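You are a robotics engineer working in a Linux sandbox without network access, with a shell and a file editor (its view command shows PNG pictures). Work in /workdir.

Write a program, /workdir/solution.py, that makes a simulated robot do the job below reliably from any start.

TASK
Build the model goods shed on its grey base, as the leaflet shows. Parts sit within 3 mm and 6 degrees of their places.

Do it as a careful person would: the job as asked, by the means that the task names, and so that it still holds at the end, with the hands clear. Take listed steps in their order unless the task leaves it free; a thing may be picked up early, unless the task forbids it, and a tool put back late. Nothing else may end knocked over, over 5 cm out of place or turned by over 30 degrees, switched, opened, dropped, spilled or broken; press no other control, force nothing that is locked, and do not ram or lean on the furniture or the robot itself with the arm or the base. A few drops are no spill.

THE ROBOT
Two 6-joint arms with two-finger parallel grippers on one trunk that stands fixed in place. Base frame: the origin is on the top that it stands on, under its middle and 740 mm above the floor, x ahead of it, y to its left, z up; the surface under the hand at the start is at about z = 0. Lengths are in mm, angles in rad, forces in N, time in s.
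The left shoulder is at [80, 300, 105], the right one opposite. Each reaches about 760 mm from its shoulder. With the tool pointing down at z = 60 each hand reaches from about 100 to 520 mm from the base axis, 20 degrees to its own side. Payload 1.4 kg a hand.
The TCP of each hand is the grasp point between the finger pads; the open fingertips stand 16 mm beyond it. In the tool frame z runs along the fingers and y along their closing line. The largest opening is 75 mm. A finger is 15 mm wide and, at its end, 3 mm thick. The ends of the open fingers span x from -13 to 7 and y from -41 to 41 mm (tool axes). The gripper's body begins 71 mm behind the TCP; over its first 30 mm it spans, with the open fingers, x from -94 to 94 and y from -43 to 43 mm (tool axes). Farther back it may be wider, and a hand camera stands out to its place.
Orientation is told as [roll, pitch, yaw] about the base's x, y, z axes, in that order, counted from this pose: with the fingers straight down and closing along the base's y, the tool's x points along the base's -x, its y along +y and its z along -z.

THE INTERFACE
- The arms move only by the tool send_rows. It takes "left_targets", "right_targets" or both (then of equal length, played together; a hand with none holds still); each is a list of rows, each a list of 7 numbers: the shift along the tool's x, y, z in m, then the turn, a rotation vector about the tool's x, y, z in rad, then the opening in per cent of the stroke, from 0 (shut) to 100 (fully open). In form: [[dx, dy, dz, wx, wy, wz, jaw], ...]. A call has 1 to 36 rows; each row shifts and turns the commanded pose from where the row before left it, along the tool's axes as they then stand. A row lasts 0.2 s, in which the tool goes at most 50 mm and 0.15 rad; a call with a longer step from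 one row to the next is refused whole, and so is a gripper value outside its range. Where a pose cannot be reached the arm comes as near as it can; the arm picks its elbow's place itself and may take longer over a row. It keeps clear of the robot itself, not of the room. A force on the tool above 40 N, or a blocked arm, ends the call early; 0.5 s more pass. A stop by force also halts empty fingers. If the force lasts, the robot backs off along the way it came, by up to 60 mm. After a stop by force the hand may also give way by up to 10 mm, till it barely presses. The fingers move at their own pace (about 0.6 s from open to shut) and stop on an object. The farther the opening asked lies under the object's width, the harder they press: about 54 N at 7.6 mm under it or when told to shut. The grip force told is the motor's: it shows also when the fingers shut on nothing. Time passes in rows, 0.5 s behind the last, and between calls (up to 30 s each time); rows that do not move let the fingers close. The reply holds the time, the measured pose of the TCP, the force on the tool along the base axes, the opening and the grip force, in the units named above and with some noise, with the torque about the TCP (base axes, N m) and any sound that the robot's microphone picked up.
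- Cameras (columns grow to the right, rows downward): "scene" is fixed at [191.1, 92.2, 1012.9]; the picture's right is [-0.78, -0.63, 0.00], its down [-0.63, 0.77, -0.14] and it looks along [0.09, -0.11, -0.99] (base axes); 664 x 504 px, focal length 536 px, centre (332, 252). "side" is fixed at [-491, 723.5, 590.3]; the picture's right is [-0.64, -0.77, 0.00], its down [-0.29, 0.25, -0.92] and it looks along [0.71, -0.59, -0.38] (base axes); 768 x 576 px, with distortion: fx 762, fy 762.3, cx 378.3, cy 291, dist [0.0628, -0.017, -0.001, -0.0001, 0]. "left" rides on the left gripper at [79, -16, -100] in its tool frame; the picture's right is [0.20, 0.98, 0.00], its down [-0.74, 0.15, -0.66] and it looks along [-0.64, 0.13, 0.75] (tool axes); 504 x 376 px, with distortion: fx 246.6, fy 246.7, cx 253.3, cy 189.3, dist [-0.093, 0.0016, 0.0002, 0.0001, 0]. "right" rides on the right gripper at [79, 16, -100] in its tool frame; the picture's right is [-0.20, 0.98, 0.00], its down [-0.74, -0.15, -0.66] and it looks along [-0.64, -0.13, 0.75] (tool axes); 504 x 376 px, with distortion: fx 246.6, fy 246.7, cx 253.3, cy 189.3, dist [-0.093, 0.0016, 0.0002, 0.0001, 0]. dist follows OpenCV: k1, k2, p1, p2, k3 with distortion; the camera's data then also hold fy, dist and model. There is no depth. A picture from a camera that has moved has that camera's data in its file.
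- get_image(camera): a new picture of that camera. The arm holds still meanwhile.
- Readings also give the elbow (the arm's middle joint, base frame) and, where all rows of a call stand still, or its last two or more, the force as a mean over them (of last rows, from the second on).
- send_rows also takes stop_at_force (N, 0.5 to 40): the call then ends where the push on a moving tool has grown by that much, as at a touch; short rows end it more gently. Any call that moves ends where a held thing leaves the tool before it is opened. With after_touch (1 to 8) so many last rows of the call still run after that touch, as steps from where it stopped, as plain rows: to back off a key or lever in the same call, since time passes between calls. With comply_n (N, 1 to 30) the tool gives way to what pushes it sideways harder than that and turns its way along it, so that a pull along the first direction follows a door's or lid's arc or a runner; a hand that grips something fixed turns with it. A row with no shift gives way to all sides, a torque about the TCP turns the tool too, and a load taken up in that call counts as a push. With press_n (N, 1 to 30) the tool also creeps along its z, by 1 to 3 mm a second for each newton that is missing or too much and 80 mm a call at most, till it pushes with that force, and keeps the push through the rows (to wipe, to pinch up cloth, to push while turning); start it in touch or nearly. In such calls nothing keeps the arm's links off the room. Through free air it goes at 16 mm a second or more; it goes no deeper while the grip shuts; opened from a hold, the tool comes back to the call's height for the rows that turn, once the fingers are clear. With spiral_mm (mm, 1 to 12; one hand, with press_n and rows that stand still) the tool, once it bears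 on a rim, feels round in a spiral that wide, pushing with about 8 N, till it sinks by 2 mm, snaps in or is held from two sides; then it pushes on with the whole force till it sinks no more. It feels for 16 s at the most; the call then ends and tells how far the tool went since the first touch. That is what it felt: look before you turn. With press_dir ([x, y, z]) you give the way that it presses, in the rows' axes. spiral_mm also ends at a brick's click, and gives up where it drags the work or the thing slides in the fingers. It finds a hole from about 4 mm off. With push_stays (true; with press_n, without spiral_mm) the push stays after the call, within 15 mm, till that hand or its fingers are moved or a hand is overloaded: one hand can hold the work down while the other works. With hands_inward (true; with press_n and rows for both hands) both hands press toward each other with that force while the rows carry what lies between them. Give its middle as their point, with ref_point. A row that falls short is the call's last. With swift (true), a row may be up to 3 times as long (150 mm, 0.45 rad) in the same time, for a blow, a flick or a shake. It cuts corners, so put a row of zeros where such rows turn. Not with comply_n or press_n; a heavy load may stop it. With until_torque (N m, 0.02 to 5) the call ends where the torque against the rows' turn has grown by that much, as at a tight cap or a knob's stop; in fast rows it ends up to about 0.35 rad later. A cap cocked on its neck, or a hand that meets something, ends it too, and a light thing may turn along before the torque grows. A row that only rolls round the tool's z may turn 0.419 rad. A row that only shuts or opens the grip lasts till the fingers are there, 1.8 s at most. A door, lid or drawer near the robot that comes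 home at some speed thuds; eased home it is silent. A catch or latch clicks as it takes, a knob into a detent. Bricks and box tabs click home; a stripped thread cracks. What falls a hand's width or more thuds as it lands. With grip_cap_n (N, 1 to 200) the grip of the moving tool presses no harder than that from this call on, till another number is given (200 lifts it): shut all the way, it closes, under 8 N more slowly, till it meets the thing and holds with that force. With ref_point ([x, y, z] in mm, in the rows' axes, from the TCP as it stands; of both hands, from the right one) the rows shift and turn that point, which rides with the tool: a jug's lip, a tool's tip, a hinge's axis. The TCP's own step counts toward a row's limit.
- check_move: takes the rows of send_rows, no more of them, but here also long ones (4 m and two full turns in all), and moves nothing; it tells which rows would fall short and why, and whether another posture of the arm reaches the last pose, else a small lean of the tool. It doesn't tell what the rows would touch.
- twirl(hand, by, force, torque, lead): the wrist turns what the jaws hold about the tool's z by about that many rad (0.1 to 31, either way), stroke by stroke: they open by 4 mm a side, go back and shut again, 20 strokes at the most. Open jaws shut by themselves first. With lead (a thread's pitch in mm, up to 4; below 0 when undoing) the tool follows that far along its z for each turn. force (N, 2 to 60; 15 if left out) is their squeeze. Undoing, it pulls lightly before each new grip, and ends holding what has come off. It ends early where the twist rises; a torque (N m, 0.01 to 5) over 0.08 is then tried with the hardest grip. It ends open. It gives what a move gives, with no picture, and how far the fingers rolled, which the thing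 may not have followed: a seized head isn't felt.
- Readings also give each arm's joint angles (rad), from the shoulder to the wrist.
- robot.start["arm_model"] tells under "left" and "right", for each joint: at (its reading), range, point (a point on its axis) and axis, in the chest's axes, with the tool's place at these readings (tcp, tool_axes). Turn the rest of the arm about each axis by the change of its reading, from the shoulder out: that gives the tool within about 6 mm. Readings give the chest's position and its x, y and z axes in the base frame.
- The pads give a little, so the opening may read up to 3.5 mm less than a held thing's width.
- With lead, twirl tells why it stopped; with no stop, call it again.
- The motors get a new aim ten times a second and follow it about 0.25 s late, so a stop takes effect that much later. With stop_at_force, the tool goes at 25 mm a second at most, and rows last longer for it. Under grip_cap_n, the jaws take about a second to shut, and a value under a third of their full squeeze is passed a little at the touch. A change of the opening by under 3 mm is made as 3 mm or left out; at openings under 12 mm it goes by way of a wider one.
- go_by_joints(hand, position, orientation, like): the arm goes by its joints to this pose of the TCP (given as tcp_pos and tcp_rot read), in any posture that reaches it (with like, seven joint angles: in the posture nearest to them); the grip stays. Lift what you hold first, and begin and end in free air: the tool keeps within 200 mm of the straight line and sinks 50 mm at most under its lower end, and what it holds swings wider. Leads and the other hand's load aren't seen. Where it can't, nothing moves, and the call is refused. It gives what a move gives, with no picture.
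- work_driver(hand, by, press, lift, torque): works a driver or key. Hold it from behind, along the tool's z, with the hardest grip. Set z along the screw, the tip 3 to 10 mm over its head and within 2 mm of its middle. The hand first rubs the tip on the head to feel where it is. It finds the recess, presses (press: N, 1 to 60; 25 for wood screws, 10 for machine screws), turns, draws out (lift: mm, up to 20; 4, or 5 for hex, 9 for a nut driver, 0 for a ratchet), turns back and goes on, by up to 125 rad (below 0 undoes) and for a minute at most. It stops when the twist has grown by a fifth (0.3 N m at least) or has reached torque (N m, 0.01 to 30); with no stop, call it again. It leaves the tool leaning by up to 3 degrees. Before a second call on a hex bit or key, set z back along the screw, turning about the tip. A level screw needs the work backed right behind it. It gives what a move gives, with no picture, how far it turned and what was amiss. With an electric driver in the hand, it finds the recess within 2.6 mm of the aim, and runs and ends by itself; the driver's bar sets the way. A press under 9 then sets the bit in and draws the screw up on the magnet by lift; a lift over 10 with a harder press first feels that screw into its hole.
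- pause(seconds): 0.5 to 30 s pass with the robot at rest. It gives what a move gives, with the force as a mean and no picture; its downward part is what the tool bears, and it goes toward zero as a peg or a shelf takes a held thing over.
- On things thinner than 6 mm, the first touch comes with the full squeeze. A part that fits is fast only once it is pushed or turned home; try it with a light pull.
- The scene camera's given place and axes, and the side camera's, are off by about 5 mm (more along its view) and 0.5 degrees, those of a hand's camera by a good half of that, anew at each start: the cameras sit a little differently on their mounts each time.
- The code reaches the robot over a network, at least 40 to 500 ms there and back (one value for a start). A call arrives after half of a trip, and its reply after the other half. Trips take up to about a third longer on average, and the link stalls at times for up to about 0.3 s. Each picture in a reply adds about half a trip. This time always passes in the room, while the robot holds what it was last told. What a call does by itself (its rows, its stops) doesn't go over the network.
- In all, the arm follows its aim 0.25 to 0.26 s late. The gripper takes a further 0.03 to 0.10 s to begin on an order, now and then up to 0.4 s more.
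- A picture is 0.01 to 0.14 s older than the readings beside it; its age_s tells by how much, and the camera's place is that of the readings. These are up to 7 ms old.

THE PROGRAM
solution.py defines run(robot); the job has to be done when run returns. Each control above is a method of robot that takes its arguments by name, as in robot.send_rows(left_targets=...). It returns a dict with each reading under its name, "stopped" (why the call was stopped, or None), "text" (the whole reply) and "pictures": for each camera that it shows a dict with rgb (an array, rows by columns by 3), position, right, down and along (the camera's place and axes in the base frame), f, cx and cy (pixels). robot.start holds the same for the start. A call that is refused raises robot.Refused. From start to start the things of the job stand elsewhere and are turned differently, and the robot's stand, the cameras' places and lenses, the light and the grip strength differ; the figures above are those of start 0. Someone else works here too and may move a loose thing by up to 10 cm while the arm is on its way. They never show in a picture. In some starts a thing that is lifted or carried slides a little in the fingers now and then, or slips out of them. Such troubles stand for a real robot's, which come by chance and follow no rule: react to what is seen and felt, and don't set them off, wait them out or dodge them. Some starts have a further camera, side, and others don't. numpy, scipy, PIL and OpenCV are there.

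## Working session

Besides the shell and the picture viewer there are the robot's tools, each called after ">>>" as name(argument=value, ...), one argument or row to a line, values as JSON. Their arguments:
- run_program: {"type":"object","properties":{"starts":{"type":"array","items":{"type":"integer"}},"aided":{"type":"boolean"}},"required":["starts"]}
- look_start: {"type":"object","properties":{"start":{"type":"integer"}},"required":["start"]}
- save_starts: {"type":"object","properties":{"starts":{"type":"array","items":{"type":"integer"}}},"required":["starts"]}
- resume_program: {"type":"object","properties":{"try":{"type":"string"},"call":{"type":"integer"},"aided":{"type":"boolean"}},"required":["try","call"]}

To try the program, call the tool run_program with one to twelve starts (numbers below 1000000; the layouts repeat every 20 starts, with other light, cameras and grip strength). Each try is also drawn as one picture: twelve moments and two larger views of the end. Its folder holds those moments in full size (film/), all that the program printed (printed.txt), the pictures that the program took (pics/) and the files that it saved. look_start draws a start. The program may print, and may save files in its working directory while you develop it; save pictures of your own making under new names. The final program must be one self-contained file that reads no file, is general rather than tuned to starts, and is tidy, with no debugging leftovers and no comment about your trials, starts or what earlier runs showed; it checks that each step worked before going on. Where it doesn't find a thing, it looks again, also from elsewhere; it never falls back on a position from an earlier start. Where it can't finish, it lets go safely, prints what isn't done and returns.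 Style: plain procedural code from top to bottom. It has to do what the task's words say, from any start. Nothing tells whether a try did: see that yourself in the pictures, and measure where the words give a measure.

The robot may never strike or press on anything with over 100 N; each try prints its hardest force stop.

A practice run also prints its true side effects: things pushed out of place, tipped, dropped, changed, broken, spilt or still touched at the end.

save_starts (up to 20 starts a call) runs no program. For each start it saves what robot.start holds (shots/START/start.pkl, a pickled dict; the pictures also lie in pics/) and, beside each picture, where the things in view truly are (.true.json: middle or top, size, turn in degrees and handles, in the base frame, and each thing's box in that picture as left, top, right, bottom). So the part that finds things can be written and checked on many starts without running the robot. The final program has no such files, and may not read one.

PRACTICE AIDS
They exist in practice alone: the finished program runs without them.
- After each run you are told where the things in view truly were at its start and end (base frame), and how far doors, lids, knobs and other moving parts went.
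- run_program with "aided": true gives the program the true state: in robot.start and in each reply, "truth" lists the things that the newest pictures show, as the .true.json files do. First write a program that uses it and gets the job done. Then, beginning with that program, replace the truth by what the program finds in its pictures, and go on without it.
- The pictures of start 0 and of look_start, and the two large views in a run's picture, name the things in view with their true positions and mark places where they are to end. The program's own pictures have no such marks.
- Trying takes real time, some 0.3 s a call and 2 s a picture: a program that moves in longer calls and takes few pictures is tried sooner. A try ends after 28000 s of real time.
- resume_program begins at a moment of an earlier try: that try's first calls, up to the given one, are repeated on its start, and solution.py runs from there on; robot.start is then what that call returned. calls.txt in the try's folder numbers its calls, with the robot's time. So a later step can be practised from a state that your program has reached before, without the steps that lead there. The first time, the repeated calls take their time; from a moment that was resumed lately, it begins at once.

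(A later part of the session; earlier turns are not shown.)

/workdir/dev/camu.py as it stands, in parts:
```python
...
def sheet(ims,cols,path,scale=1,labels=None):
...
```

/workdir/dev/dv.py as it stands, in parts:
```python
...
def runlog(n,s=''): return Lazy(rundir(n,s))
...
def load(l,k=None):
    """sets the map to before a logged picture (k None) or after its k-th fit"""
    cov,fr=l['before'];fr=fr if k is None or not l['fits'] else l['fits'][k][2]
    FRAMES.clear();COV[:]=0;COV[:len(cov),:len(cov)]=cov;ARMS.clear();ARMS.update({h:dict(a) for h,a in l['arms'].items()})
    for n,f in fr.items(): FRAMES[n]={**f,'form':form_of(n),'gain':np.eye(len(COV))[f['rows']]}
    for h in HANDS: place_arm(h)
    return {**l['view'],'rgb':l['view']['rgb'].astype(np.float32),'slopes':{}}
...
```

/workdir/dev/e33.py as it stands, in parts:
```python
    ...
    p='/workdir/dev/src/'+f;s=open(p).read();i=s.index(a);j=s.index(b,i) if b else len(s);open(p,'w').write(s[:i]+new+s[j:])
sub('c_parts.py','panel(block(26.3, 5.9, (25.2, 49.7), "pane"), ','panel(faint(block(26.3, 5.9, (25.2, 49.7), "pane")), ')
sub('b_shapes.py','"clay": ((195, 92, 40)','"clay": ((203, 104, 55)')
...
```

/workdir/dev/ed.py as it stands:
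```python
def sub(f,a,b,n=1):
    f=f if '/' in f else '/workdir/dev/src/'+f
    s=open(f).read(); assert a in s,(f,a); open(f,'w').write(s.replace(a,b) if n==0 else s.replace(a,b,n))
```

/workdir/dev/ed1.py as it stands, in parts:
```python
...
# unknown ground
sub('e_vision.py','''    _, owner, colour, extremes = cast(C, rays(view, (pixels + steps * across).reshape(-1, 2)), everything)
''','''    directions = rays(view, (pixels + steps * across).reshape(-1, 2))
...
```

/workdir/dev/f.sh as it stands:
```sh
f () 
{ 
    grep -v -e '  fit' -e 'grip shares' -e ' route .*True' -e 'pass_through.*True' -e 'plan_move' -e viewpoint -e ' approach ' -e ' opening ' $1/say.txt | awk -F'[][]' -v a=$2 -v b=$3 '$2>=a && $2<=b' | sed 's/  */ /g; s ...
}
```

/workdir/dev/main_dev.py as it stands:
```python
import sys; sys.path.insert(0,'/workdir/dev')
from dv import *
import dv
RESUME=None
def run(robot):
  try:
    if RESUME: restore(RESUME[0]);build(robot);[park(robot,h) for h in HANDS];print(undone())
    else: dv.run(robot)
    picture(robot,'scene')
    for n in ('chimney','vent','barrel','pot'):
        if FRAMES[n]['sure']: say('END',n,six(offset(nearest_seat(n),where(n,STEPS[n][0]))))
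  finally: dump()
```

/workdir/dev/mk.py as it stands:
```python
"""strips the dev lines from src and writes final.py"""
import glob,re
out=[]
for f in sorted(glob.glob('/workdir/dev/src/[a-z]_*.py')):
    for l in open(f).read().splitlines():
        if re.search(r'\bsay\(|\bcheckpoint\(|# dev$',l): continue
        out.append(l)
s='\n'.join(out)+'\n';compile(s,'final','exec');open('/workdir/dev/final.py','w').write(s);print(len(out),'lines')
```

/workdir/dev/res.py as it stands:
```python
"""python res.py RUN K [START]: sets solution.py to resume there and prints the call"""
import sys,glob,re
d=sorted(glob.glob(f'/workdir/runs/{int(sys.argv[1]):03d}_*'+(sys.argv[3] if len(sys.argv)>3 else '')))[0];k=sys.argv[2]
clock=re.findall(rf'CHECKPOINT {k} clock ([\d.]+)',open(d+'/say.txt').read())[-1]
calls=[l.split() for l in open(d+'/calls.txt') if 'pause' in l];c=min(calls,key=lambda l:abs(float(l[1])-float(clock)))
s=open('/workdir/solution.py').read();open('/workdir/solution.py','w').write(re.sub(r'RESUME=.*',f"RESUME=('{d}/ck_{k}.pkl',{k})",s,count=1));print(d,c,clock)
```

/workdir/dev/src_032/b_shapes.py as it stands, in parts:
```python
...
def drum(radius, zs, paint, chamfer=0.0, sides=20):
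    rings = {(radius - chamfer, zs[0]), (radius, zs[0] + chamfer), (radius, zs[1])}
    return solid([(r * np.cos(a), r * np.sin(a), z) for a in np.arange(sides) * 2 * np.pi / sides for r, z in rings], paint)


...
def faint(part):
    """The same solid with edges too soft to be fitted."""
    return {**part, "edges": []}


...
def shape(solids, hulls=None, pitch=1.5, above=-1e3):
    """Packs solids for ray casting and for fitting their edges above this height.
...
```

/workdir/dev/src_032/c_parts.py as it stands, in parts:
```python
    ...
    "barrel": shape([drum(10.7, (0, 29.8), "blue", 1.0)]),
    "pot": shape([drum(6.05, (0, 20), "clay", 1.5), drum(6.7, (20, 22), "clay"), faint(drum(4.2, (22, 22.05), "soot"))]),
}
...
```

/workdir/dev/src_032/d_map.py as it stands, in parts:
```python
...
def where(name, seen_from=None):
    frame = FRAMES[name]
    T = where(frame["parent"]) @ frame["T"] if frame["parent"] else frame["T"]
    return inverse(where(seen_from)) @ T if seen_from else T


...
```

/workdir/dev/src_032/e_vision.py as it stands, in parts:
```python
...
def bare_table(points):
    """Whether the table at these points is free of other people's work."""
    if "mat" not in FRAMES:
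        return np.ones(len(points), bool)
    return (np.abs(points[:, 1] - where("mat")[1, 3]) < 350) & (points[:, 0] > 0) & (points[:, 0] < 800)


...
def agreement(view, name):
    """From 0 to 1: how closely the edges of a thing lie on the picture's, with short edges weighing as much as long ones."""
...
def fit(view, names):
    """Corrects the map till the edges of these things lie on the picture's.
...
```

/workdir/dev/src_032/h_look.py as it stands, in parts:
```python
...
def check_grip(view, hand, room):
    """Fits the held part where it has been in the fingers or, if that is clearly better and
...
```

View /workdir/v/a.png

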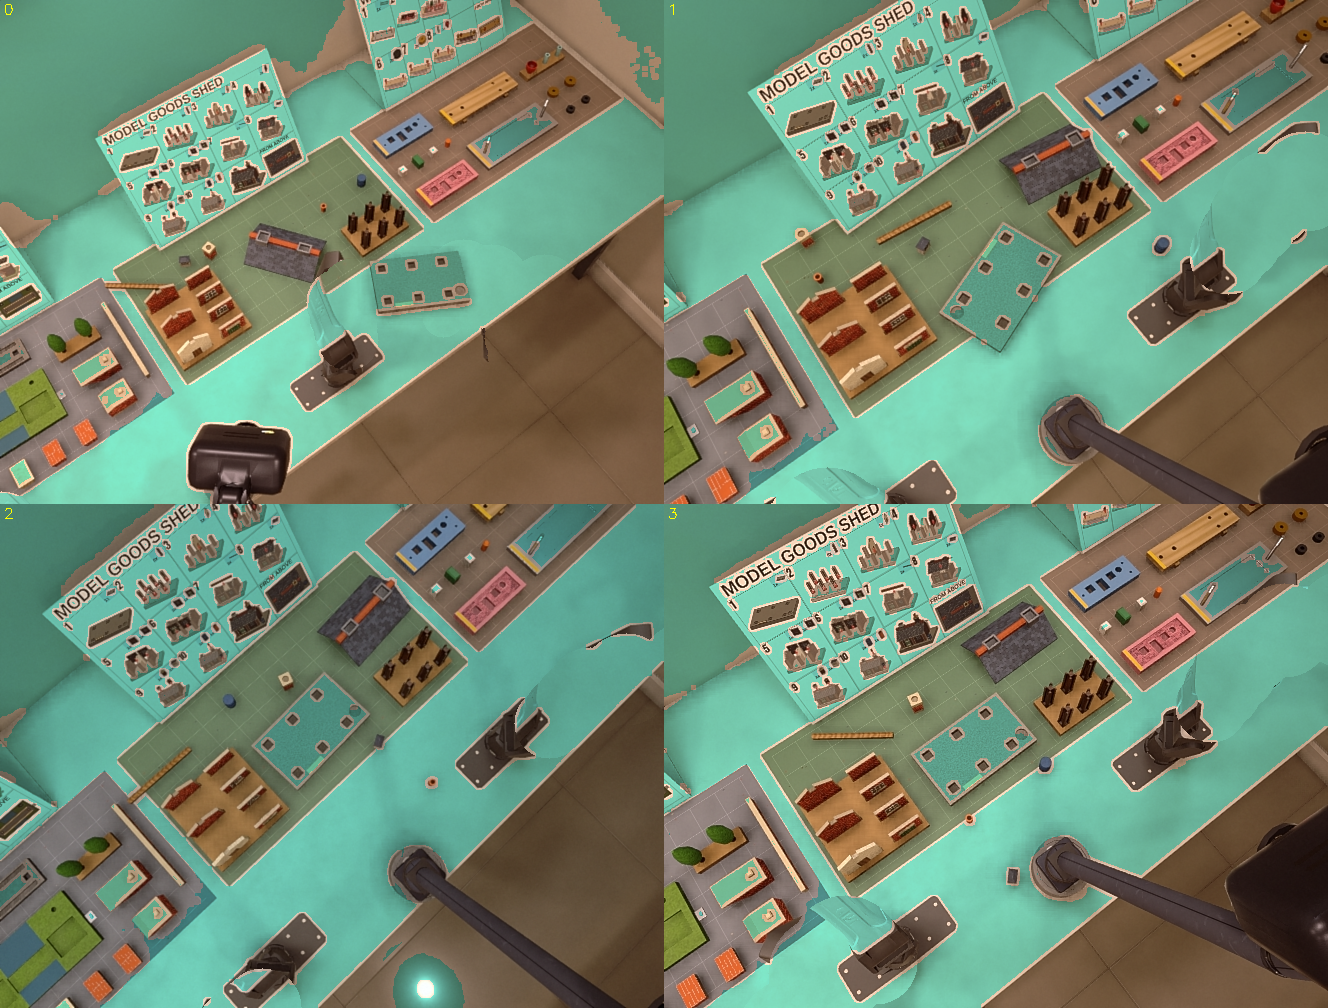

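```bash
cd /workdir/dev; export OMP_NUM_THREADS=1; cat > e37.py <<'E'
from ed import sub
sub('e_vision.py','''    return (np.abs(points[:, 1] - where("mat")[1, 3]) < 350) & (points[:, 0] > 0) & (points[:, 0] < 800)
''','''    ahead, aside, _ = (points - where("mat")[:3, 3]).T
    return ((np.abs(aside) < 350) | (ahead < -175)) & (points[:, 0] > -30) & (points[:, 0] < 800)
''')
sub('c_parts.py','faint(drum(4.2, (22, 22.05), "soot"))','drum(4.2, (22, 22.05), "soot")')
E
PYTHONPATH=. python e37.py; python -c "
from dv import *
L=runlog(32,'2012')
for i in (172,173,174,175,176,177):
  v=load(L[i],-1);fit(v,['pot']);print(agreement(v,'pot'))
"; for s in 2014 2015 2016 2026 2011 2033; do grep -B3 -e 'spot barrel -> False' -e 'spot vent -> False' ../runs/032_start$s/say.txt | grep fit | cut -c1-100; done
```

```text
  fit None {'pot': (18, 0.17)} 0.0s
0.19381737145836464
  fit None {'pot': (30, 0.5)} 0.0s
0.4689657479837507
  fit None {'pot': (23, 0.22)} 0.0s
0.1531701955576101
  fit None {'pot': (24, 0.62)} 0.0s
0.5958378975949433
  fit None {'pot': (33, 0.76)} 0.0s
0.755049889122863
  fit None {'pot': (36, 0.78)} 0.0s
0.7533045371382623
[247]   fit 8 {'vent': (50, 0.3)} 0.0s
[247]   fit 8 {'vent': (53, 0.3)} 0.0s
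[1562]   fit 160 {} 0.0s
[1562]   fit 160 {} 0.0s
[1539]   fit 162 {} 0.0s
[1539]   fit 162 {} 0.0s
[1357]   fit 148 {} 0.0s
[1357]   fit 148 {} 0.0s
[1578]   fit 183 {} 0.0s
[1578]   fit 183 {} 0.0s
[1454]   fit 146 {'vent': (33, 0.36)} 0.0s
[1454]   fit 146 {'vent': (32, 0.34)} 0.0s
[1578]   fit 160 {} 0.0s
[1578]   fit 160 {} 0.0s
[1682]   fit 172 {} 0.0s
[1682]   fit 172 {} 0.0s
```

```bash
cd /workdir/dev; export OMP_NUM_THREADS=1; cat > t61.py <<'E'
from dv import *
import dv
O=[];dv.say=lambda *a:O.append(a)
for st in ('2012','2014','2015','2016','2017','2018','2019','2026','2033'):
    L=runlog(32,st);n=len(L)
    for i in range(n-45,n):
        l=L[i]
        if l['hand']=='scene' or l['arms'][l['hand']]['held']!='pot': continue
        o=f'{st} {i}'
        for f in (faint,lambda x:x):
            FORMS['pot']=shape([drum(6.05, (0, 20), "clay", 1.5), drum(6.7, (20, 22), "clay"), f(drum(4.2, (22, 22.05), "soot"))])
            v=load(l);check_grip(v,l['hand'],20);a=O[-1];o+=f' | {a[0][2:6]} {a[1][0]:.2f} {a[1][1:].max():.2f} {a[2][[0,2,4]]}'
        print(o)
E
python t61.py 2>&1 | tail -40
```

```text
2012 172 | grip 0.00 -0.21 [ 0.  0. -0.] | grip 0.22 -0.17 [ 0.  0. -0.]
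2012 173 | grip 0.64 0.31 [0.02 0.04 0.01] | grip 0.46 0.04 [0.06 0.09 0.01]
2012 174 | grip 0.00 0.27 [0. 0. 0.] | grip 0.20 -0.18 [0. 0. 0.]
2014 167 | grip 0.52 0.12 [-0.06 -0.06 -0.02] | grip 0.40 -0.13 [-0.05 -0.05 -0.03]
2014 168 | grip 0.59 0.40 [-0.   -0.05 -0.  ] | grip 0.48 0.12 [ 0.01 -0.03 -0.01]
2014 169 | grip 0.00 -0.00 [-0.  0. -0.] | grip 0.17 -0.18 [-0.  0. -0.]
2015 170 | grip 0.35 0.28 [-0.12 -0.09 -0.04] | grip 0.47 0.19 [ 0.01  0.04 -0.01]
2015 171 | grip 0.35 0.13 [-0.    0.07 -0.  ] | grip 0.47 0.06 [ 0.06  0.12 -0.01]
2015 172 | grip 0.00 -0.22 [-0.  0.  0.] | grip 0.49 0.08 [ 0.03  0.08 -0.01]
2016 156 | grip 0.76 -0.05 [0.07 0.12 0.01] | grip 0.80 -0.05 [0.08 0.04 0.02]
2016 157 | grip 0.70 0.51 [-0.04  0.01 -0.01] | grip 0.71 0.19 [-0.03 -0.05 -0.01]
2016 158 | grip 0.00 0.29 [0. 0. 0.] | grip 0.65 0.00 [-0.01  0.04 -0.01]
2017 179 | grip 0.62 0.48 [-0.11 -0.1  -0.03] | grip 0.44 -0.12 [-0.11 -0.09 -0.04]
2017 180 | grip 0.52 0.29 [ 0.   -0.01  0.  ] | grip 0.36 -0.14 [ 0.02  0.01 -0.01]
2017 181 | grip 0.00 -0.22 [-0.  0.  0.] | NOTE 0.17 0.31 [0.62 1.1  0.62]
2018 179 | grip 0.57 -0.10 [-0.33 -0.33 -0.18] | grip 0.36 -0.14 [-0.31 -0.33 -0.19]
2018 180 | grip 0.53 0.25 [-0.07 -0.1  -0.04] | grip 0.39 0.02 [-0.05 -0.1  -0.05]
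2018 181 | grip 0.00 -0.00 [0. 0. 0.] | grip 0.29 0.24 [0. 0. 0.]
2019 175 | grip 0.73 0.08 [-0.33 -0.25 -0.05] | grip 0.65 0.04 [-0.33 -0.25 -0.06]
2019 176 | grip 0.70 0.30 [-0.02 -0.02 -0.01] | grip 0.59 0.20 [-0.01  0.01 -0.02]
2019 177 | grip 0.00 -0.22 [-0.  0. -0.] | grip 0.00 -0.07 [-0.  0. -0.]
2026 191 | grip 0.70 -0.07 [-0.07 -0.11 -0.04] | grip 0.42 -0.13 [-0.06 -0.09 -0.03]
2026 192 | grip 0.62 0.17 [ 0.   -0.04  0.  ] | grip 0.43 0.29 [ 0.02 -0.01 -0.  ]
2026 193 | grip 0.59 0.28 [0.02 0.04 0.01] | grip 0.37 0.30 [ 0.02  0.04 -0.  ]
2026 194 | grip 0.57 0.24 [ 0.02 -0.05  0.02] | grip 0.37 -0.03 [ 0.02 -0.01  0.01]
2026 195 | grip 0.00 0.03 [ 0.  0. -0.] | grip 0.16 0.20 [ 0.  0. -0.]
2033 179 | grip 0.76 0.40 [ 0.14 -0.08  0.02] | grip 0.70 -0.07 [ 0.17 -0.05 -0.01]
2033 180 | grip 0.77 0.33 [-0.   -0.14 -0.  ] | grip 0.68 0.08 [ 0.02 -0.04 -0.04]
2033 181 | grip 0.00 -0.22 [-0. -0.  0.] | grip 0.55 0.29 [ 0.03  0.06 -0.03]
```

```bash
cd /workdir; cp dev/main_dev.py solution.py; sed -i 's/if RESUME: restore(RESUME\[0\]);/if RESUME: restore(RESUME[0]);enter_fixtures(where("scene camera")[:3,3]);/' solution.py; cp solution.py dev/main_dev.py; python dev/res.py 32 17 2011
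```

```text
/workdir/runs/032_start2011 ['574', '1459.0', 's', 'pause'] 1459.0
```

>>> resume_program(
  try="032_start2011",
  call=574,
)

```text
start 2011: the program ran to its end; ended at 1755 s after 100 calls; force stops 0; side effects: none; picture: runs/036_start2011/film.png
truly, at the start (base frame, mm): goods shed base middle [263.0, -55.0, 10.0], turned 112.0 degrees; grooved timber post middle [260.0, -227.0, 41.0], turned -90.0 degrees; grooved timber post middle [260.0, -275.0, 41.0], turned -90.0 degrees; grooved timber post middle [260.0, -323.0, 41.0], turned -90.0 degrees; grooved timber post middle [310.0, -227.0, 41.0], turned -90.0 degrees; grooved timber post middle [310.0, -275.0, 41.0], turned -90.0 degrees; grooved timber post middle [310.0, -323.0, 41.0], turned -90.0 degrees; door panel middle [261.0, 127.0, 35.0], turned -90.0 degrees; window panel middle [307.0, 127.0, 35.0], turned -90.0 degrees; window panel middle [353.0, 127.0, 35.0], turned -90.0 degrees; plain brick panel middle [399.0, 127.0, 35.0], turned -90.0 degrees; plastered partition middle [261.0, 217.0, 50.0], turned -90.0 degrees; brick gable middle [330.0, 217.0, 50.0], turned -90.0 degrees; brick gable middle [400.0, 217.0, 50.0], turned -90.0 degrees; ridge beam middle [455.0, 3.0, 8.0], turned 85.0 degrees; slate roof middle [410.0, -278.0, 26.0], turned -96.0 degrees
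truly, at the end (base frame, mm): goods shed base middle [263.0, -55.0, 10.0], turned 112.0 degrees; grooved timber post middle [229.0, -79.0, 42.0], turned 21.0 degrees; grooved timber post middle [279.0, 14.0, 42.0], turned 22.0 degrees; grooved timber post middle [204.0, -16.0, 42.0], turned -68.0 degrees; grooved timber post middle [329.0, -113.0, 42.0], turned -68.0 degrees; grooved timber post middle [254.0, -142.0, 42.0], turned 22.0 degrees; grooved timber post middle [304.0, -50.0, 42.0], turned 112.0 degrees; door panel middle [316.0, -82.0, 49.0], turned -69.0 degrees; window panel middle [216.0, -47.0, 49.0], turned -68.0 degrees; window panel middle [292.0, -19.0, 49.0], turned -68.0 degrees; plain brick panel middle [242.0, -111.0, 49.0], turned -69.0 degrees; plastered partition middle [266.0, -65.0, 64.0], turned -159.0 degrees; brick gable middle [291.0, -128.0, 64.0], turned -158.0 degrees; brick gable middle [241.0, -1.0, 64.0], turned 22.0 degrees; ridge beam middle [266.0, -64.0, 106.0], turned 112.0 degrees; slate roof middle [266.0, -65.0, 101.0], turned 111.0 degrees
[]
```

```bash
cd /workdir; . dev/f.sh; f runs/036_start2011 0 400 | grep -v -e ' way ' | head -70
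```

```text
(no output)
```

```bash
cd /workdir; ls runs | tail -3; ls runs/036_start2011; head -3 runs/036_start2011/say.txt; grep -v -e '  fit' -e ' way ' -e 'route' -e pass_through -e viewpoint -e 'grip shares' runs/036_start2011/say.txt | cut -c1-140 | head -70
```

```text
034_start2011
035_start2011
036_start2011
L
calls.txt
ck_14.pkl
ck_17.pkl
ck_18.pkl
film
film.png
pics
printed.txt
say.txt
solution.py
[985] CHECKPOINT 17 clock 1460.5
[985]   seated? barrel True [ -56.71 -380.23  -11.88   -0.      0.01   -2.7 ] [0.48 0.24 0.23 0.09 0.1  1.35]
[986] STEP barrel right 0.2 tilt -10 lean 2 [ 2.58 -2.17 26.92] 21.4 0.78 base [ 85.  -36.   12.2] 0
[985] CHECKPOINT 17 clock 1460.5
[985]   seated? barrel True [ -56.71 -380.23  -11.88   -0.      0.01   -2.7 ] [0.48 0.24 0.23 0.09 0.1  1.35]
[986] STEP barrel right 0.2 tilt -10 lean 2 [ 2.58 -2.17 26.92] 21.4 0.78 base [ 85.  -36.   12.2] 0
[986] plan_move barrel -> True 1.5s
[991]   approach 31 [ 1.25 -0.54 -0.52  0.29  0.25  0.73] [0.21 0.24 0.52 0.21 0.15 1.28]
[991]   approach 0 [-4.09  5.59 29.45  0.29  0.25  0.73] [0.21 0.24 0.52 0.21 0.15 1.28]
[993]   approach 0 [ 0.39 -0.35  0.69  0.34  0.24 -0.5 ] [0.19 0.23 0.46 0.2  0.14 1.25]
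[997]   opening 20.2 21.4
[997]   grip [ 0.49  0.05  0.28 -0.11  0.32 -0.05] [0.37 0.15 0.47 0.3  0.26 0.4 ]
[997]   rise cut 99 10 12 8.5
[1000] take right barrel -> True 14.1s
[1002]   carry barrel [11. 15.] -0.2 32
[1015]   seen True [ 13.78 -13.64  33.6    0.28  -0.16   0.16] 33.7 [0.29 0.28 0.44] grip [ 0.01  0.03 -0.6  -0.05  0.39 -0.03]
[1020]   seen True [ 0.64 -0.06  8.75  0.3  -0.06 -0.11] 8.8 [0.3  0.28 0.43] grip [ 0.01  0.03 -0.6  -0.05  0.39 -0.03]
[1025]   lowered, by readings [ 0.11 -0.85 -2.19 -0.13  0.17 -0.01] -2.1 [0. 0.] 0 missed [-0.08 -0.85]
[1027]   seen True [-0.68 -0.51 -1.08 -0.18  0.27 -0.03] -1.0 [0.35 0.3  0.42] grip [ 0.01  0.03 -0.6  -0.05  0.39 -0.03]
[1027] TAPS barrel 1
[1027] insert right barrel base -> True 26.6s
[1035]   share barrel 0.0
[1035] spot barrel -> False 0.0s
[1050]   share barrel 0.87
[1050] spot barrel -> True 0.1s
[1050] inspect barrel -> True 14.7s
[1050] locate barrel -> True 14.7s
[1055]   gauged barrel left [246. -44. 133.] [-1.32  0.03 -1.02 -0.82 -0.03 -0.13] [0.96 1.36 0.83]
[1061]   gauged barrel left [ 142. -180.  111.] [-0.95 -0.9  -0.35 -1.08  0.49 -0.13] [0.34 0.37 0.2 ]
[1070]   gauged barrel left [ 48. -88. 199.] [-0.96 -0.85 -0.36 -1.14  0.76 -0.22] [0.34 0.29 0.18]
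[1070] gauge barrel base -> None 20.5s
[1070]   seated? barrel True [-0.96 -0.85 -0.36 -1.14  0.76 -0.22] [0.34 0.29 0.18 0.66 0.79 1.73]
[1070] build_step barrel -> True 85.4s
[1071] CHECKPOINT 18 clock 1573.7
[1071]   seated? pot True [ 177.78  246.6  -153.88    0.1    -0.08    2.27] [0.74 0.6  0.6  0.14 0.15 2.6 ]
[1071] STEP pot left 0.42 tilt 20 lean 0 [-0.53 -3.03 27.46] 13.3 0.61 chimney [ 0.  0. 36.] 0
[1071] plan_move pot -> True 0.2s
[1076]   approach 23 [-2.4   0.91  2.07 -0.46 -0.59  0.08] [0.16 0.36 0.41 0.16 0.15 2.57]
[1076]   approach 0 [ 5.1   1.1  23.38 -0.46 -0.59  0.08] [0.16 0.36 0.41 0.16 0.15 2.57]
[1078]   approach 0 [-1.06 -1.6  -1.02  0.13 -0.29  0.1 ] [0.17 0.38 0.41 0.15 0.15 2.55]
[1079]   approach 0 [-0.62 -0.57 -0.34  0.12 -0.3   0.2 ] [0.15 0.37 0.39 0.15 0.14 2.53]
[1082]   opening 11.5 13.3
[1082]   grip [ 0.18 -0.    0.02  0.   -0.4   0.  ] [0.54 0.15 0.59 0.3  0.26 0.4 ]
[1085] take left pot -> True 13.6s
[1086]   carry pot [50. 30.] -1.2 0
[1092]   seen True [ 0.44  1.85 41.76  0.9  -0.54  0.18] 41.9 [0.2  0.47 0.42] grip [-0.32 -0.06 -0.23  0.12 -0.47 -0.05]
[1096]   seen True [-0.23  0.01 11.2   0.12  0.09  0.04] 11.2 [0.16 0.47 0.43] grip [-0.38 -0.07 -0.28  0.15 -0.51 -0.06]
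[1102]   lowered, by readings [-0.22 -0.01 -0.26  0.22 -0.31 -0.02] -0.2 [0. 0.] 0 missed [ 0.11 -0.19]
[1104]   seen True [-0.26 -0.25 -0.35  0.28 -0.32 -0.11] -0.3 [0.18 0.53 0.46] grip [-0.38 -0.07 -0.29  0.15 -0.51 -0.06]
[1104] TAPS pot 1
[1104] insert left pot chimney -> True 19.5s
[1112]   share pot 0.75
[1112] spot pot -> True 0.1s
[1118]   gauged pot left [153.  10. 294.] [ 0.03 -0.2  -0.    0.41 -0.56 -0.01] [0.98 0.96 1.27]
[1132]   gauged pot right [-61.  75. 288.] [ 0.06 -0.22 -0.2  -0.02 -0.35 -0.04] [0.46 0.33 0.21]
[1146]   gauged pot left [ 136. -101.  269.] [-0.15 -0.35 -0.17 -0.21  0.16 -0.02] [0.41 0.28 0.17]
[1146] gauge pot chimney -> None 34.2s
[1147]   seated? pot True [-0.15 -0.35 -0.17 -0.21  0.16 -0.02] [0.41 0.28 0.17 0.78 0.99 1.83]
[1147] build_step pot -> True 75.5s
[1147] CHECKPOINT 14 clock 1687.7
[1162]   gauged roof right [ 56. 169. 289.] [-0.4   0.57 -0.14 -0.31 -0.08  0.  ] [0.26 0.39 0.38]
[1176]   gauged roof left [ 156. -119.  250.] [-0.52  0.58 -0.32 -0.11 -0.01 -0.1 ] [0.18 0.21 0.26]
[1176] gauge roof base -> None 28.1s
[1176]   seated? roof True [-0.52  0.58 -0.32 -0.11 -0.01 -0.1 ] [0.18 0.21 0.26 0.21 0.12 0.13]
[1176] build_step roof -> True 28.1s
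[1182] END chimney [-0.31 -0.15  0.35 -0.13 -0.07 -0.09]
[1182] END vent [ 0.16 -0.18  0.28  0.04 -0.17 -0.54]
[1182] END barrel [-0.62 -0.55 -0.26 -0.25 -0.21 -0.08]
[1182] END pot [-0.1  -0.27 -0.14  0.01 -0.    0.04]
```

```bash
cd /workdir; python dev/mk.py; cp dev/final.py solution.py; grep -n -e 'open(' -e 'pickle' -e '/workdir' -e 'say' solution.py | head; cp -r dev/src dev/src_037
```

```text
2000 lines
1820:        """Returns how high the part has stopped, by the readings or the picture, whichever says higher; None if unseen."""
```

>>> run_program(
  starts=[3008,3011],
)

```text
start 3008: the program ran to its end; ended at 773 s after 306 calls; force stops 0; side effects: none; picture: runs/037_start3008/film.png
truly, at the start (base frame, mm): goods shed base middle [319.0, -52.0, 10.0], turned -84.0 degrees; grooved timber post middle [260.0, -227.0, 41.0], turned -90.0 degrees; grooved timber post middle [260.0, -275.0, 41.0], turned -90.0 degrees; grooved timber post middle [260.0, -323.0, 41.0], turned -90.0 degrees; grooved timber post middle [310.0, -227.0, 41.0], turned -90.0 degrees; grooved timber post middle [310.0, -275.0, 41.0], turned -90.0 degrees; grooved timber post middle [310.0, -323.0, 41.0], turned -90.0 degrees; door panel middle [261.0, 127.0, 35.0], turned -90.0 degrees; window panel middle [307.0, 127.0, 35.0], turned -90.0 degrees; window panel middle [353.0, 127.0, 35.0], turned -90.0 degrees; plain brick panel middle [399.0, 127.0, 35.0], turned -90.0 degrees; plastered partition middle [261.0, 217.0, 50.0], turned -90.0 degrees; brick gable middle [330.0, 217.0, 50.0], turned -90.0 degrees; brick gable middle [400.0, 217.0, 50.0], turned -90.0 degrees; ridge beam middle [464.0, 218.0, 8.0], turned -87.0 degrees; slate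 roof middle [431.0, -299.0, 26.0], turned -85.0 degrees
truly, at the end (base frame, mm): goods shed base middle [319.0, -52.0, 10.0], turned -84.0 degrees; grooved timber post middle [357.0, -38.0, 42.0], turned 5.0 degrees; grooved timber post middle [286.0, -114.0, 42.0], turned 6.0 degrees; grooved timber post middle [365.0, -105.0, 42.0], turned -84.0 degrees; grooved timber post middle [270.0, 21.0, 42.0], turned -84.0 degrees; grooved timber post middle [350.0, 30.0, 42.0], turned -174.0 degrees; grooved timber post middle [278.0, -47.0, 42.0], turned 96.0 degrees; door panel middle [261.0, 127.0, 35.0], turned -90.0 degrees; window panel middle [307.0, 127.0, 35.0], turned -90.0 degrees; window panel middle [353.0, 127.0, 35.0], turned -90.0 degrees; plain brick panel middle [399.0, 126.0, 35.0], turned -90.0 degrees; plastered partition middle [317.0, -42.0, 64.0], turned 7.0 degrees; brick gable middle [310.0, 25.0, 64.0], turned 7.0 degrees; brick gable middle [344.0, 286.0, 11.0], turned -103.0 degrees; ridge beam middle [464.0, 218.0, 8.0], turned -87.0 degrees; slate roof middle [431.0, -299.0, 26.0], turned -85.0 degrees
Not done: gable 2, plain, window 1, door, window 2, beam, roof, chimney, vent, barrel, pot

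start 3011: the program ran to its end; ended at 1615 s after 683 calls; force stops 0; side effects: none; picture: runs/037_start3011/film.png
truly, at the start (base frame, mm): goods shed base middle [263.0, -55.0, 10.0], turned 112.0 degrees; grooved timber post middle [260.0, -227.0, 41.0], turned -90.0 degrees; grooved timber post middle [260.0, -275.0, 41.0], turned -90.0 degrees; grooved timber post middle [260.0, -323.0, 41.0], turned -90.0 degrees; grooved timber post middle [310.0, -227.0, 41.0], turned -90.0 degrees; grooved timber post middle [310.0, -275.0, 41.0], turned -90.0 degrees; grooved timber post middle [310.0, -323.0, 41.0], turned -90.0 degrees; door panel middle [261.0, 127.0, 35.0], turned -90.0 degrees; window panel middle [307.0, 127.0, 35.0], turned -90.0 degrees; window panel middle [353.0, 127.0, 35.0], turned -90.0 degrees; plain brick panel middle [399.0, 127.0, 35.0], turned -90.0 degrees; plastered partition middle [261.0, 217.0, 50.0], turned -90.0 degrees; brick gable middle [330.0, 217.0, 50.0], turned -90.0 degrees; brick gable middle [400.0, 217.0, 50.0], turned -90.0 degrees; ridge beam middle [455.0, 3.0, 8.0], turned 85.0 degrees; slate roof middle [410.0, -278.0, 26.0], turned -96.0 degrees
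truly, at the end (base frame, mm): goods shed base middle [263.0, -55.0, 10.0], turned 112.0 degrees; grooved timber post middle [229.0, -79.0, 42.0], turned -68.0 degrees; grooved timber post middle [279.0, 14.0, 42.0], turned 21.0 degrees; grooved timber post middle [204.0, -15.0, 42.0], turned 22.0 degrees; grooved timber post middle [329.0, -113.0, 42.0], turned -158.0 degrees; grooved timber post middle [254.0, -142.0, 42.0], turned -68.0 degrees; grooved timber post middle [304.0, -50.0, 42.0], turned -68.0 degrees; door panel middle [316.0, -82.0, 49.0], turned -69.0 degrees; window panel middle [216.0, -47.0, 49.0], turned -68.0 degrees; window panel middle [292.0, -17.0, 49.0], turned -68.0 degrees; plain brick panel middle [242.0, -111.0, 49.0], turned -68.0 degrees; plastered partition middle [266.0, -65.0, 64.0], turned -159.0 degrees; brick gable middle [291.0, -128.0, 64.0], turned -159.0 degrees; brick gable middle [241.0, -1.0, 64.0], turned 22.0 degrees; ridge beam middle [266.0, -65.0, 106.0], turned 112.0 degrees; slate roof middle [266.0, -65.0, 101.0], turned 112.0 degrees
The shed is built.
```

```bash
cd /workdir; ls runs/037_start3008/pics | wc -l; ls runs/037_start3008/pics | tail -42 | tr '\n' ' '; tail -95 runs/037_start3008/calls.txt | awk '{printf "%s:%s:%s ", $1,$2,substr($4,1,4)}'
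```

```text
174
257_left.json 257_left.png 264_left.json 264_left.png 266_left.json 266_left.png 269_left.json 269_left.png 272_left.json 272_left.png 276_left.json 276_left.png 279_left.json 279_left.png 281_left.json 281_left.png 289_left.json 289_left.png 291_left.json 291_left.png 294_left.json 294_left.png 296_left.json 296_left.png 300_left.json 300_left.png 304_left.json 304_left.png 306_left.json 306_left.png 323_scene.json 323_scene.png 328_scene.json 328_scene.png 332_left.json 332_left.png 335_left.json 335_left.png 338_left.json 338_left.png 343_left.json 343_left.png 212:511.6:send 213:511.9:get_ 214:513.5:go_b 215:521.5:send 216:523.1:send 217:524.0:go_b 218:532.5:send 219:535.4:send 220:535.7:get_ 221:539.4:send 222:539.7:get_ 223:541.5:send 224:543.0:send 225:544.6:send 226:548.8:send 227:549.8:go_b 228:556.4:send 229:556.7:get_ 230:560.2:send 231:560.5:get_ 232:563.6:send 233:567.2:send 234:567.5:get_ 235:572.0:send 236:572.3:get_ 237:574.3:send 238:575.6:send 239:579.2:send 240:579.5:get_ 241:581.3:go_b 242:588.5:send 243:588.8:get_ 244:592.3:send 245:592.6:get_ 246:594.4:send 247:596.0:send 248:597.6:send 249:601.8:send 250:602.7:go_b 251:609.4:send 252:609.6:get_ 253:613.1:send 254:613.4:get_ 255:616.4:send 256:619.8:send 257:620.0:get_ 258:624.6:send 259:624.9:get_ 260:626.9:send 261:628.2:send 262:631.8:send 263:632.1:get_ 264:634.0:go_b 265:641.0:send 266:641.2:get_ 267:644.1:send 268:644.4:get_ 269:646.1:send 270:647.7:send 271:649.2:send 272:653.2:send 273:654.2:go_b 274:656.2:send 275:657.2:go_b 276:658.2:go_b 277:666.2:send 278:670.2:send 279:671.1:go_b 280:679.2:send 281:680.8:send 282:681.7:go_b 283:689.7:send 284:690.0:get_ 285:691.1:go_b 286:698.8:send 287:699.7:go_b 288:707.8:send 289:708.0:get_ 290:711.5:go_b 291:720.0:send 292:721.8:send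 293:722.0:get_ 294:725.1:go_b 295:731.3:send 296:731.6:get_ 297:736.5:go_b 298:741.8:send 299:742.0:get_ 300:747.5:go_b 301:755.6:send 302:757.8:send 303:758.0:get_ 304:764.2:go_b 305:772.3:send 306:773.2:send 
```

View /workdir/runs/037_start3008/film.png

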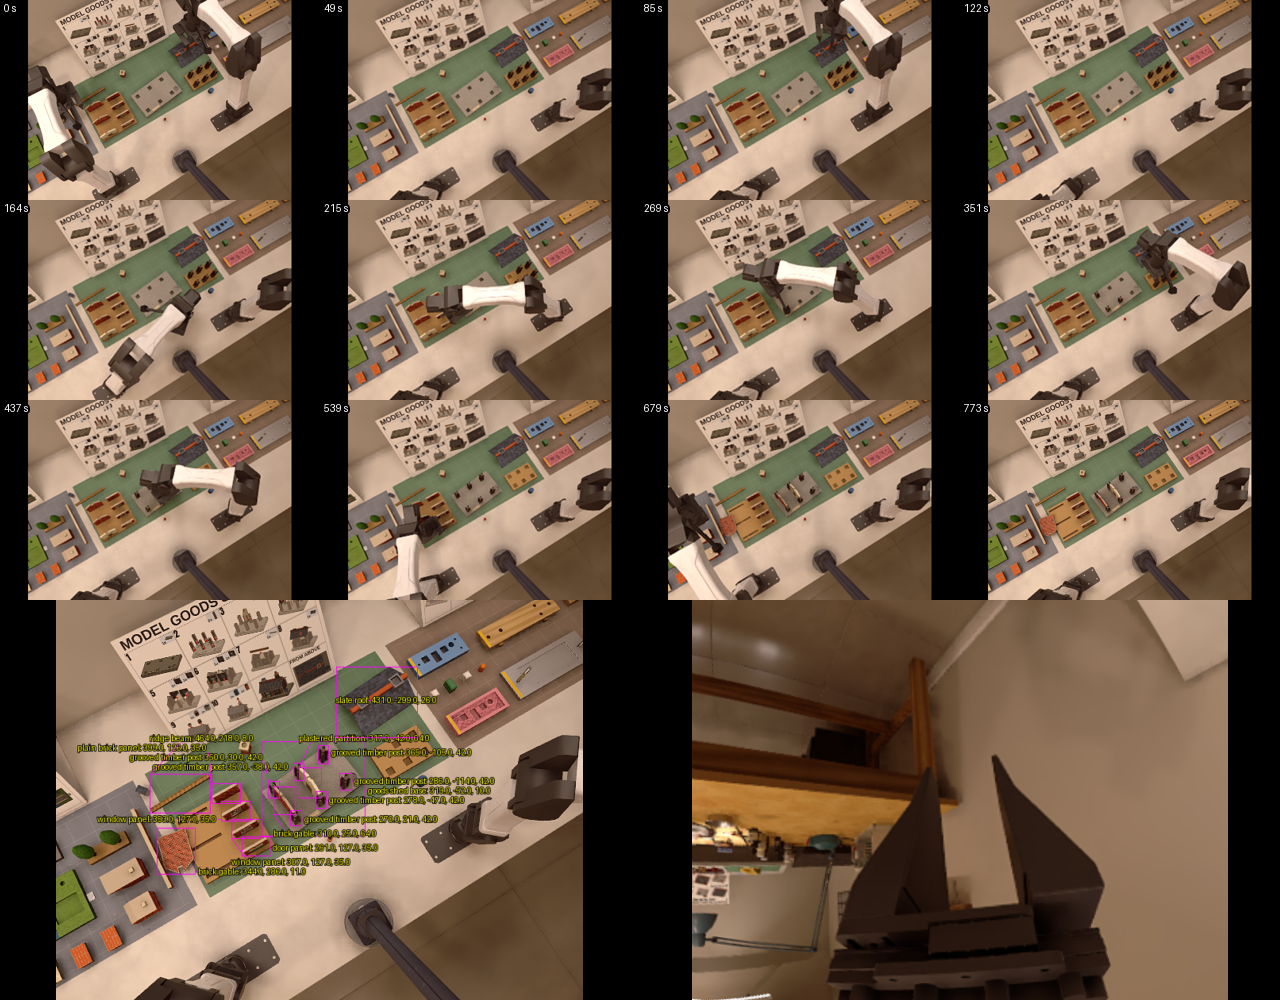

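```bash
cd /workdir/dev; export OMP_NUM_THREADS=1; python -c "
from dv import *
from PIL import Image
ims=[np.array(Image.open(f'../runs/037_start3008/pics/{n}.png').convert('RGB')) for n in ('306_left','332_left','335_left','338_left','343_left')]
s=np.array(Image.open('../runs/037_start3008/pics/328_scene.png').convert('RGB'));ims.append(cv2.resize(s[200:388,60:312],(504,376),interpolation=cv2.INTER_CUBIC))
sheet(ims,3,'/workdir/v/a.png',1,list(range(6)))
"; cat main_drop.py
```

```text
import sys; sys.path.insert(0,'/workdir/dev')
from dv import *
import dv
RESUME=None
PLANS={0:['post 1','post 3','post 5'],1:['post 2','post 4','post 6'],2:['partition','gable 2','plain'],3:['gable 1','window 1','door'],4:['beam','chimney','roof'],5:['vent','barrel','pot'],6:['roof','beam'],7:['window 2'],8:['pot','chimney','barrel','vent']}
ARMED=[]
class Dropper:
    """opens the jaws once on the way"""
    def __init__(s,r): s.r=r;s.rng=np.random.default_rng(int(os.getcwd().split('start')[-1]))
    def __getattr__(s,k): return getattr(s.r,k)
    def send_rows(s,**k):
        for h in HANDS:
            rows=k.get(h+'_targets')
            if rows and ARMS[h]['held'] in ARMED and len(rows)>=12 and ARMS[h].setdefault('calls',0)>=0:
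                ARMS[h]['calls']+=1
                if ARMS[h]['calls']>1 or abs(sum(r[5] for r in rows))>.1:
                    ARMS[h]['calls']=0;ARMED.clear();j=int(s.rng.integers(2,len(rows)-7));rows=rows[:j+2];say('NOTE DROP TEST',ARMS[h]['held'],j)
                    for r in rows[j:]: r[6]=min(100,(ARMS[h]['width']+14)/.75)
                    r=s.r.send_rows(**{h+'_targets':rows+[[0]*6+[rows[-1][6]]]*2+[[0]*7]*5});r['stopped']='test';return r
        return s.r.send_rows(**k)
def run(robot):
  robot=Dropper(robot);drops=PLANS[int(os.getcwd().split('start')[-1])//1000%10]
  try:
    k0=0
    if RESUME: restore(RESUME[0]);k0=RESUME[1]
    else:
      survey(robot)
      for name in ("post rack","wall rack","base","roof","beam","chimney","barrel","vent","pot"): locate(robot,name)
    names=drops if drops[0] in LOOSE else list(STEPS)[:list(STEPS).index(drops[-1])+1]
    for k,name in list(enumerate(names))[k0:]:
        checkpoint(robot,k);ARMED[:]=[name] if name in drops else []
        if name in LOOSE:
            for pl in sorted(spare_places(name),key=lambda p:length(p[1][:2,3]-where('base')[:2,3])):
                m=plan_move(name,pl)
                if length(pl[1][:2,3]-where(name)[:2,3])>100 and m and length(m[3][1][:3,3]-pl[1][:3,3])<1: STEPS[name]=pl;break
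        if not build_step(robot,name): say('NOTE FAILED',name)
    fixed_view(robot,2.3)
  finally: dump()
```

View /workdir/v/a.png

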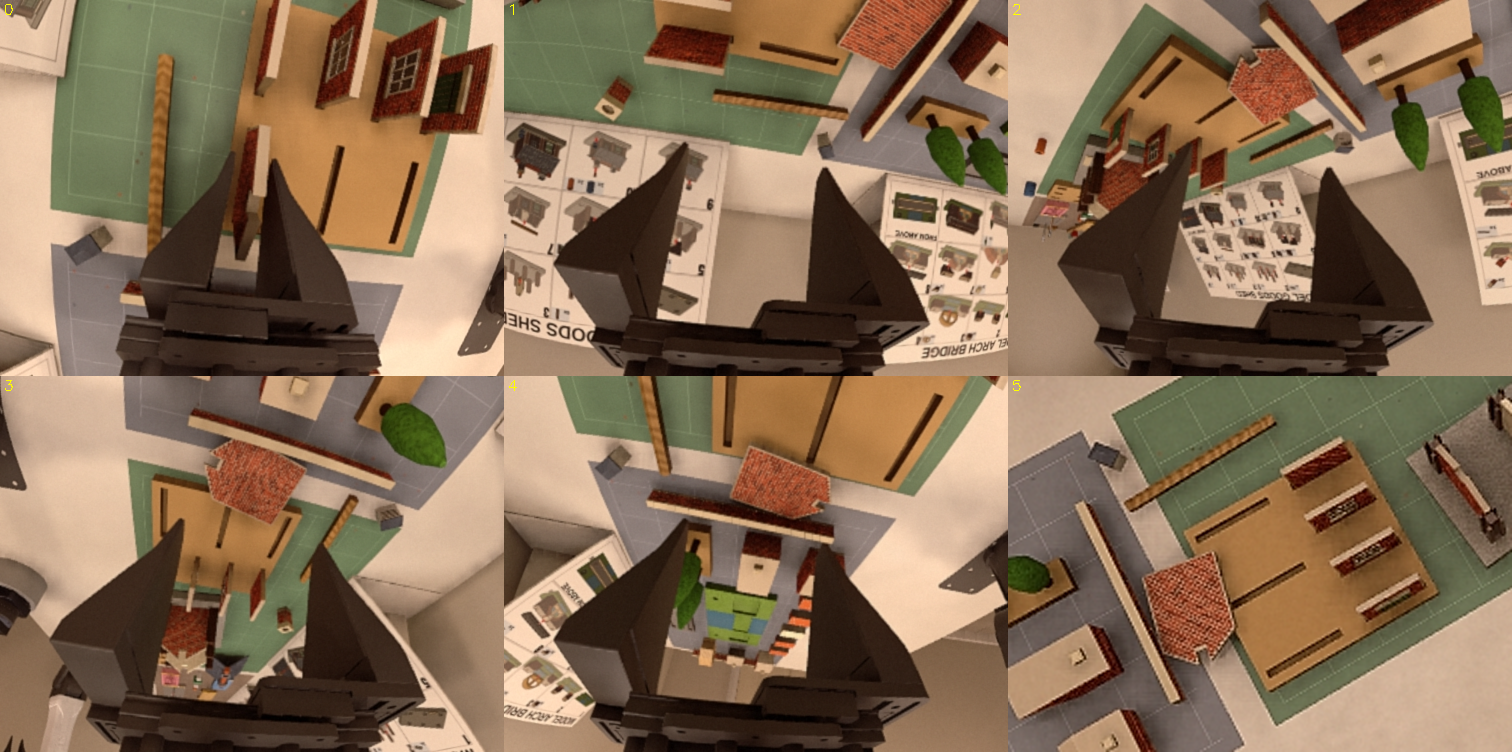

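```bash
cd /workdir/runs; for d in 02[3-9]* 03[0-2]*; do [ -f $d/say.txt ] || continue; n=$(grep -c 'take .* True' $d/say.txt); t=$(grep -c 'DROP TEST' $d/say.txt); echo "$d takes $n test $t $(grep 'NOTE dropped' $d/say.txt | sed 's/.*dropped //; s/\[.*//' | tr '\n' ',') | slid $(grep 'NOTE slid' $d/say.txt | wc -l) | $(tail -1 $d/printed.txt | cut -c1-50)"; done
```

```text
023_start141 takes 11 test 0  | slid 3 | 
023_start163 takes 11 test 0  | slid 2 | 
024_start161 takes 20 test 0  | slid 22 | 
024_start172 takes 0 test 0  | slid 0 | 
025_start1005 takes 11 test 0 window 1 , | slid 8 | 
025_start1006 takes 20 test 0  | slid 8 | 
025_start1009 takes 21 test 0 roof , | slid 8 | 
025_start1012 takes 16 test 0 roof , | slid 7 | 
026_start1026 takes 14 test 0 beam , | slid 11 | 
026_start1029 takes 20 test 0  | slid 12 | 
027_start10001 takes 11 test 3 post 1 ,post 3 ,post 5 , | slid 3 | 
027_start11002 takes 9 test 3 post 2 ,post 4 ,post 6 , | slid 1 | 
027_start12003 takes 11 test 3 partition ,gable 2 ,plain , | slid 2 | 
027_start13004 takes 17 test 3 gable 1 ,window 1 ,door , | slid 5 | 
027_start14007 takes 6 test 3 beam ,chimney ,roof , | slid 0 | 
027_start15009 takes 6 test 3 vent ,barrel ,pot , | slid 3 | 
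028_start2000 takes 20 test 0  | slid 8 | The shed is built.
028_start2001 takes 19 test 0  | slid 0 | The shed is built.
028_start2002 takes 21 test 0  | slid 3 | The shed is built.
028_start2003 takes 21 test 0  | slid 6 | The shed is built.
028_start2004 takes 20 test 0  | slid 7 | The shed is built.
028_start2005 takes 8 test 0  | slid 1 | Not done: gable 2, plain, window 1, door, window 2
028_start2006 takes 16 test 0 window 2 , | slid 1 | Not done: beam, roof, chimney, vent, barrel, pot
028_start2007 takes 20 test 0  | slid 0 | The shed is built.
028_start2008 takes 19 test 0  | slid 5 | The shed is built.
028_start2009 takes 20 test 0 roof , | slid 2 | The shed is built.
030_start2010 takes 25 test 0  | slid 9 | Not done: beam
030_start2025 takes 34 test 0  | slid 3 | Not done: roof, chimney, pot
031_start2013 takes 16 test 0 roof , | slid 3 | KeyError: None
031_start2030 takes 22 test 0  | slid 3 | The shed is built.
031_start2045 takes 23 test 0  | slid 6 | The shed is built.
031_start2046 takes 22 test 0  | slid 7 | Not done: pot
032_start2011 takes 17 test 0  | slid 0 | Not done: barrel, pot
032_start2012 takes 19 test 0  | slid 5 | Not done: pot
032_start2014 takes 20 test 0  | slid 2 | The shed is built.
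032_start2015 takes 20 test 0  | slid 2 | The shed is built.
032_start2016 takes 19 test 0  | slid 5 | The shed is built.
032_start2017 takes 20 test 0  | slid 6 | The shed is built.
032_start2018 takes 19 test 0  | slid 8 | The shed is built.
032_start2019 takes 19 test 0 roof , | slid 3 | The shed is built.
032_start2026 takes 22 test 0  | slid 2 | The shed is built.
032_start2033 takes 20 test 0  | slid 3 | The shed is built.
```

```bash
cd /workdir/runs; for d in 025* 026* 028* 03[0-2]*; do [ -f $d/say.txt ] || continue; echo "$d $(grep -e 'STEP roof' -e 'dropped roof' $d/say.txt | head -2 | sed 's/^\[[0-9]*\] //; s/STEP roof//; s/  */ /g' | cut -c1-75 | tr '\n' '|')"; done | grep '|' | cut -c1-175
```

```text
025_start1006  right 0.33 tilt 10 [11.91 -0. 56.83] base [-10. 0. 75.]|
025_start1009  right 0.43 tilt 10 [ 1.91 -0. 56.83] base [-10. 0. 75.]| right 0.4 tilt 10 [ 1.91 -0. 56.83] base [-10. 0. 75.]|
025_start1012  right 0.5 tilt 0 [ 0. 0. 57.] base [-10. 0. 75.]| right 0.49 tilt 0 [ 0. 0. 57.] base [-10. 0. 75.]|
026_start1029  right 0.73 tilt 10 [50.87 -0. 50.92] 27.8 0.75 base [-10. 0. 75.] 0|
028_start2000  right 0.56 tilt -20 [48.29 0. 50.7 ] 27.8 0.74 base [-10. 0. 75.] 0|
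028_start2001  right 0.6 tilt 10 [-48.13 0. 52.4 ] 21.8 0.72 base [-10. 0. 75.] 0|
028_start2002  right 0.75 tilt 10 [50.87 -0. 50.92] 27.8 0.75 base [-10. 0. 75.] 0|
028_start2003  right 0.75 tilt 10 [50.87 -0. 50.92] 27.8 0.75 base [-10. 0. 75.] 0|
028_start2004  right 0.75 tilt 10 [50.87 -0. 50.92] 27.8 0.75 base [-10. 0. 75.] 0|
028_start2007  right 0.74 tilt 10 [50.87 -0. 50.92] 27.8 0.75 base [-10. 0. 75.] 0|
028_start2008  right 0.75 tilt 10 [50.87 -0. 50.92] 27.8 0.75 base [-10. 0. 75.] 0|
028_start2009  right 0.75 tilt 10 [50.87 -0. 50.92] 27.8 0.75 base [-10. 0. 75.] 0|NOTE dropped roof [ 427.13 -295.88 100.47] stopped in row 14 (right hand): |
030_start2010  right 0.26 tilt 0 [-47. 0. 52.5] 21.8 0.71 None [ 361.36 -290.79 0. ] 0| right 0.74 tilt 10 [50.87 -0. 50.92] 27.8 0.75 base [-10. 0. 75.] 0|
030_start2025  right 0.74 tilt 10 [50.87 -0. 50.92] 27.8 0.75 base [-10. 0. 75.] 0| left 0.09 tilt 43 [ 6.13 50.21 5.65] 4.0 0.96 None [ 391.35 -266.66 39. ] |
031_start2013  right 0.74 tilt 10 [50.87 -0. 50.92] 27.8 0.75 base [-10. 0. 75.] 0|NOTE dropped roof [ 424.84 -201.74 54.43] stopped in row 8 (right hand): th|
031_start2030  right 0.26 tilt 10 [-48.13 0. 52.4 ] 21.8 0.72 None [ 328.92 -296.03 0. ] | right 0.74 tilt 10 [50.87 -0. 50.92] 27.8 0.75 base [-10. 0. 75.] 0|
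031_start2045  right 0.69 tilt 10 [50.87 -0. 50.92] 27.8 0.75 base [-10. 0. 75.] 0|
031_start2046  right 0.74 tilt 10 [50.87 -0. 50.92] 27.8 0.75 base [-10. 0. 75.] 0|
032_start2011  right 0.59 tilt 10 [-48.13 0. 52.4 ] 21.8 0.72 base [-10. 0. 75.] 0|
032_start2012  right 0.56 tilt 10 [-48.13 0. 52.4 ] 21.8 0.72 base [-10. 0. 75.] 0|
032_start2014  right 0.73 tilt 10 [50.87 -0. 50.92] 27.8 0.75 base [-10. 0. 75.] 0| right 0.13 tilt 10 [11.91 -0. 56.83] 12.0 0.58 base [-10. 0. 75.] 0|
032_start2015  right 0.15 tilt 20 [13.76 -0. 56.34] 12.0 0.6 base [-10. 0. 75.] 0|
032_start2016  left 0.25 tilt 40 [-52.79 0. 52.89] 21.8 0.72 base [-10. 0. 75.] 0|
032_start2017  right 0.7 tilt 10 [50.87 -0. 50.92] 27.8 0.75 base [-10. 0. 75.] 0| right 0.16 tilt 20 [51.71 -0. 50.7 ] 27.8 0.75 base [-10. 0. 75.] 0|
032_start2018  right 0.52 tilt 20 [-49.22 0. 52.11] 21.8 0.72 base [-10. 0. 75.] 0|
032_start2019  right 0.73 tilt 10 [50.87 -0. 50.92] 27.8 0.75 base [-10. 0. 75.] 0|NOTE dropped roof [ 416.51 -275.36 92.02] stopped in row 16 (right hand): t|
032_start2026  right 0.73 tilt 10 [50.87 -0. 50.92] 27.8 0.75 base [-10. 0. 75.] 0|
032_start2033  right 0.73 tilt 10 [50.87 -0. 50.92] 27.8 0.75 base [-10. 0. 75.] 0|
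```

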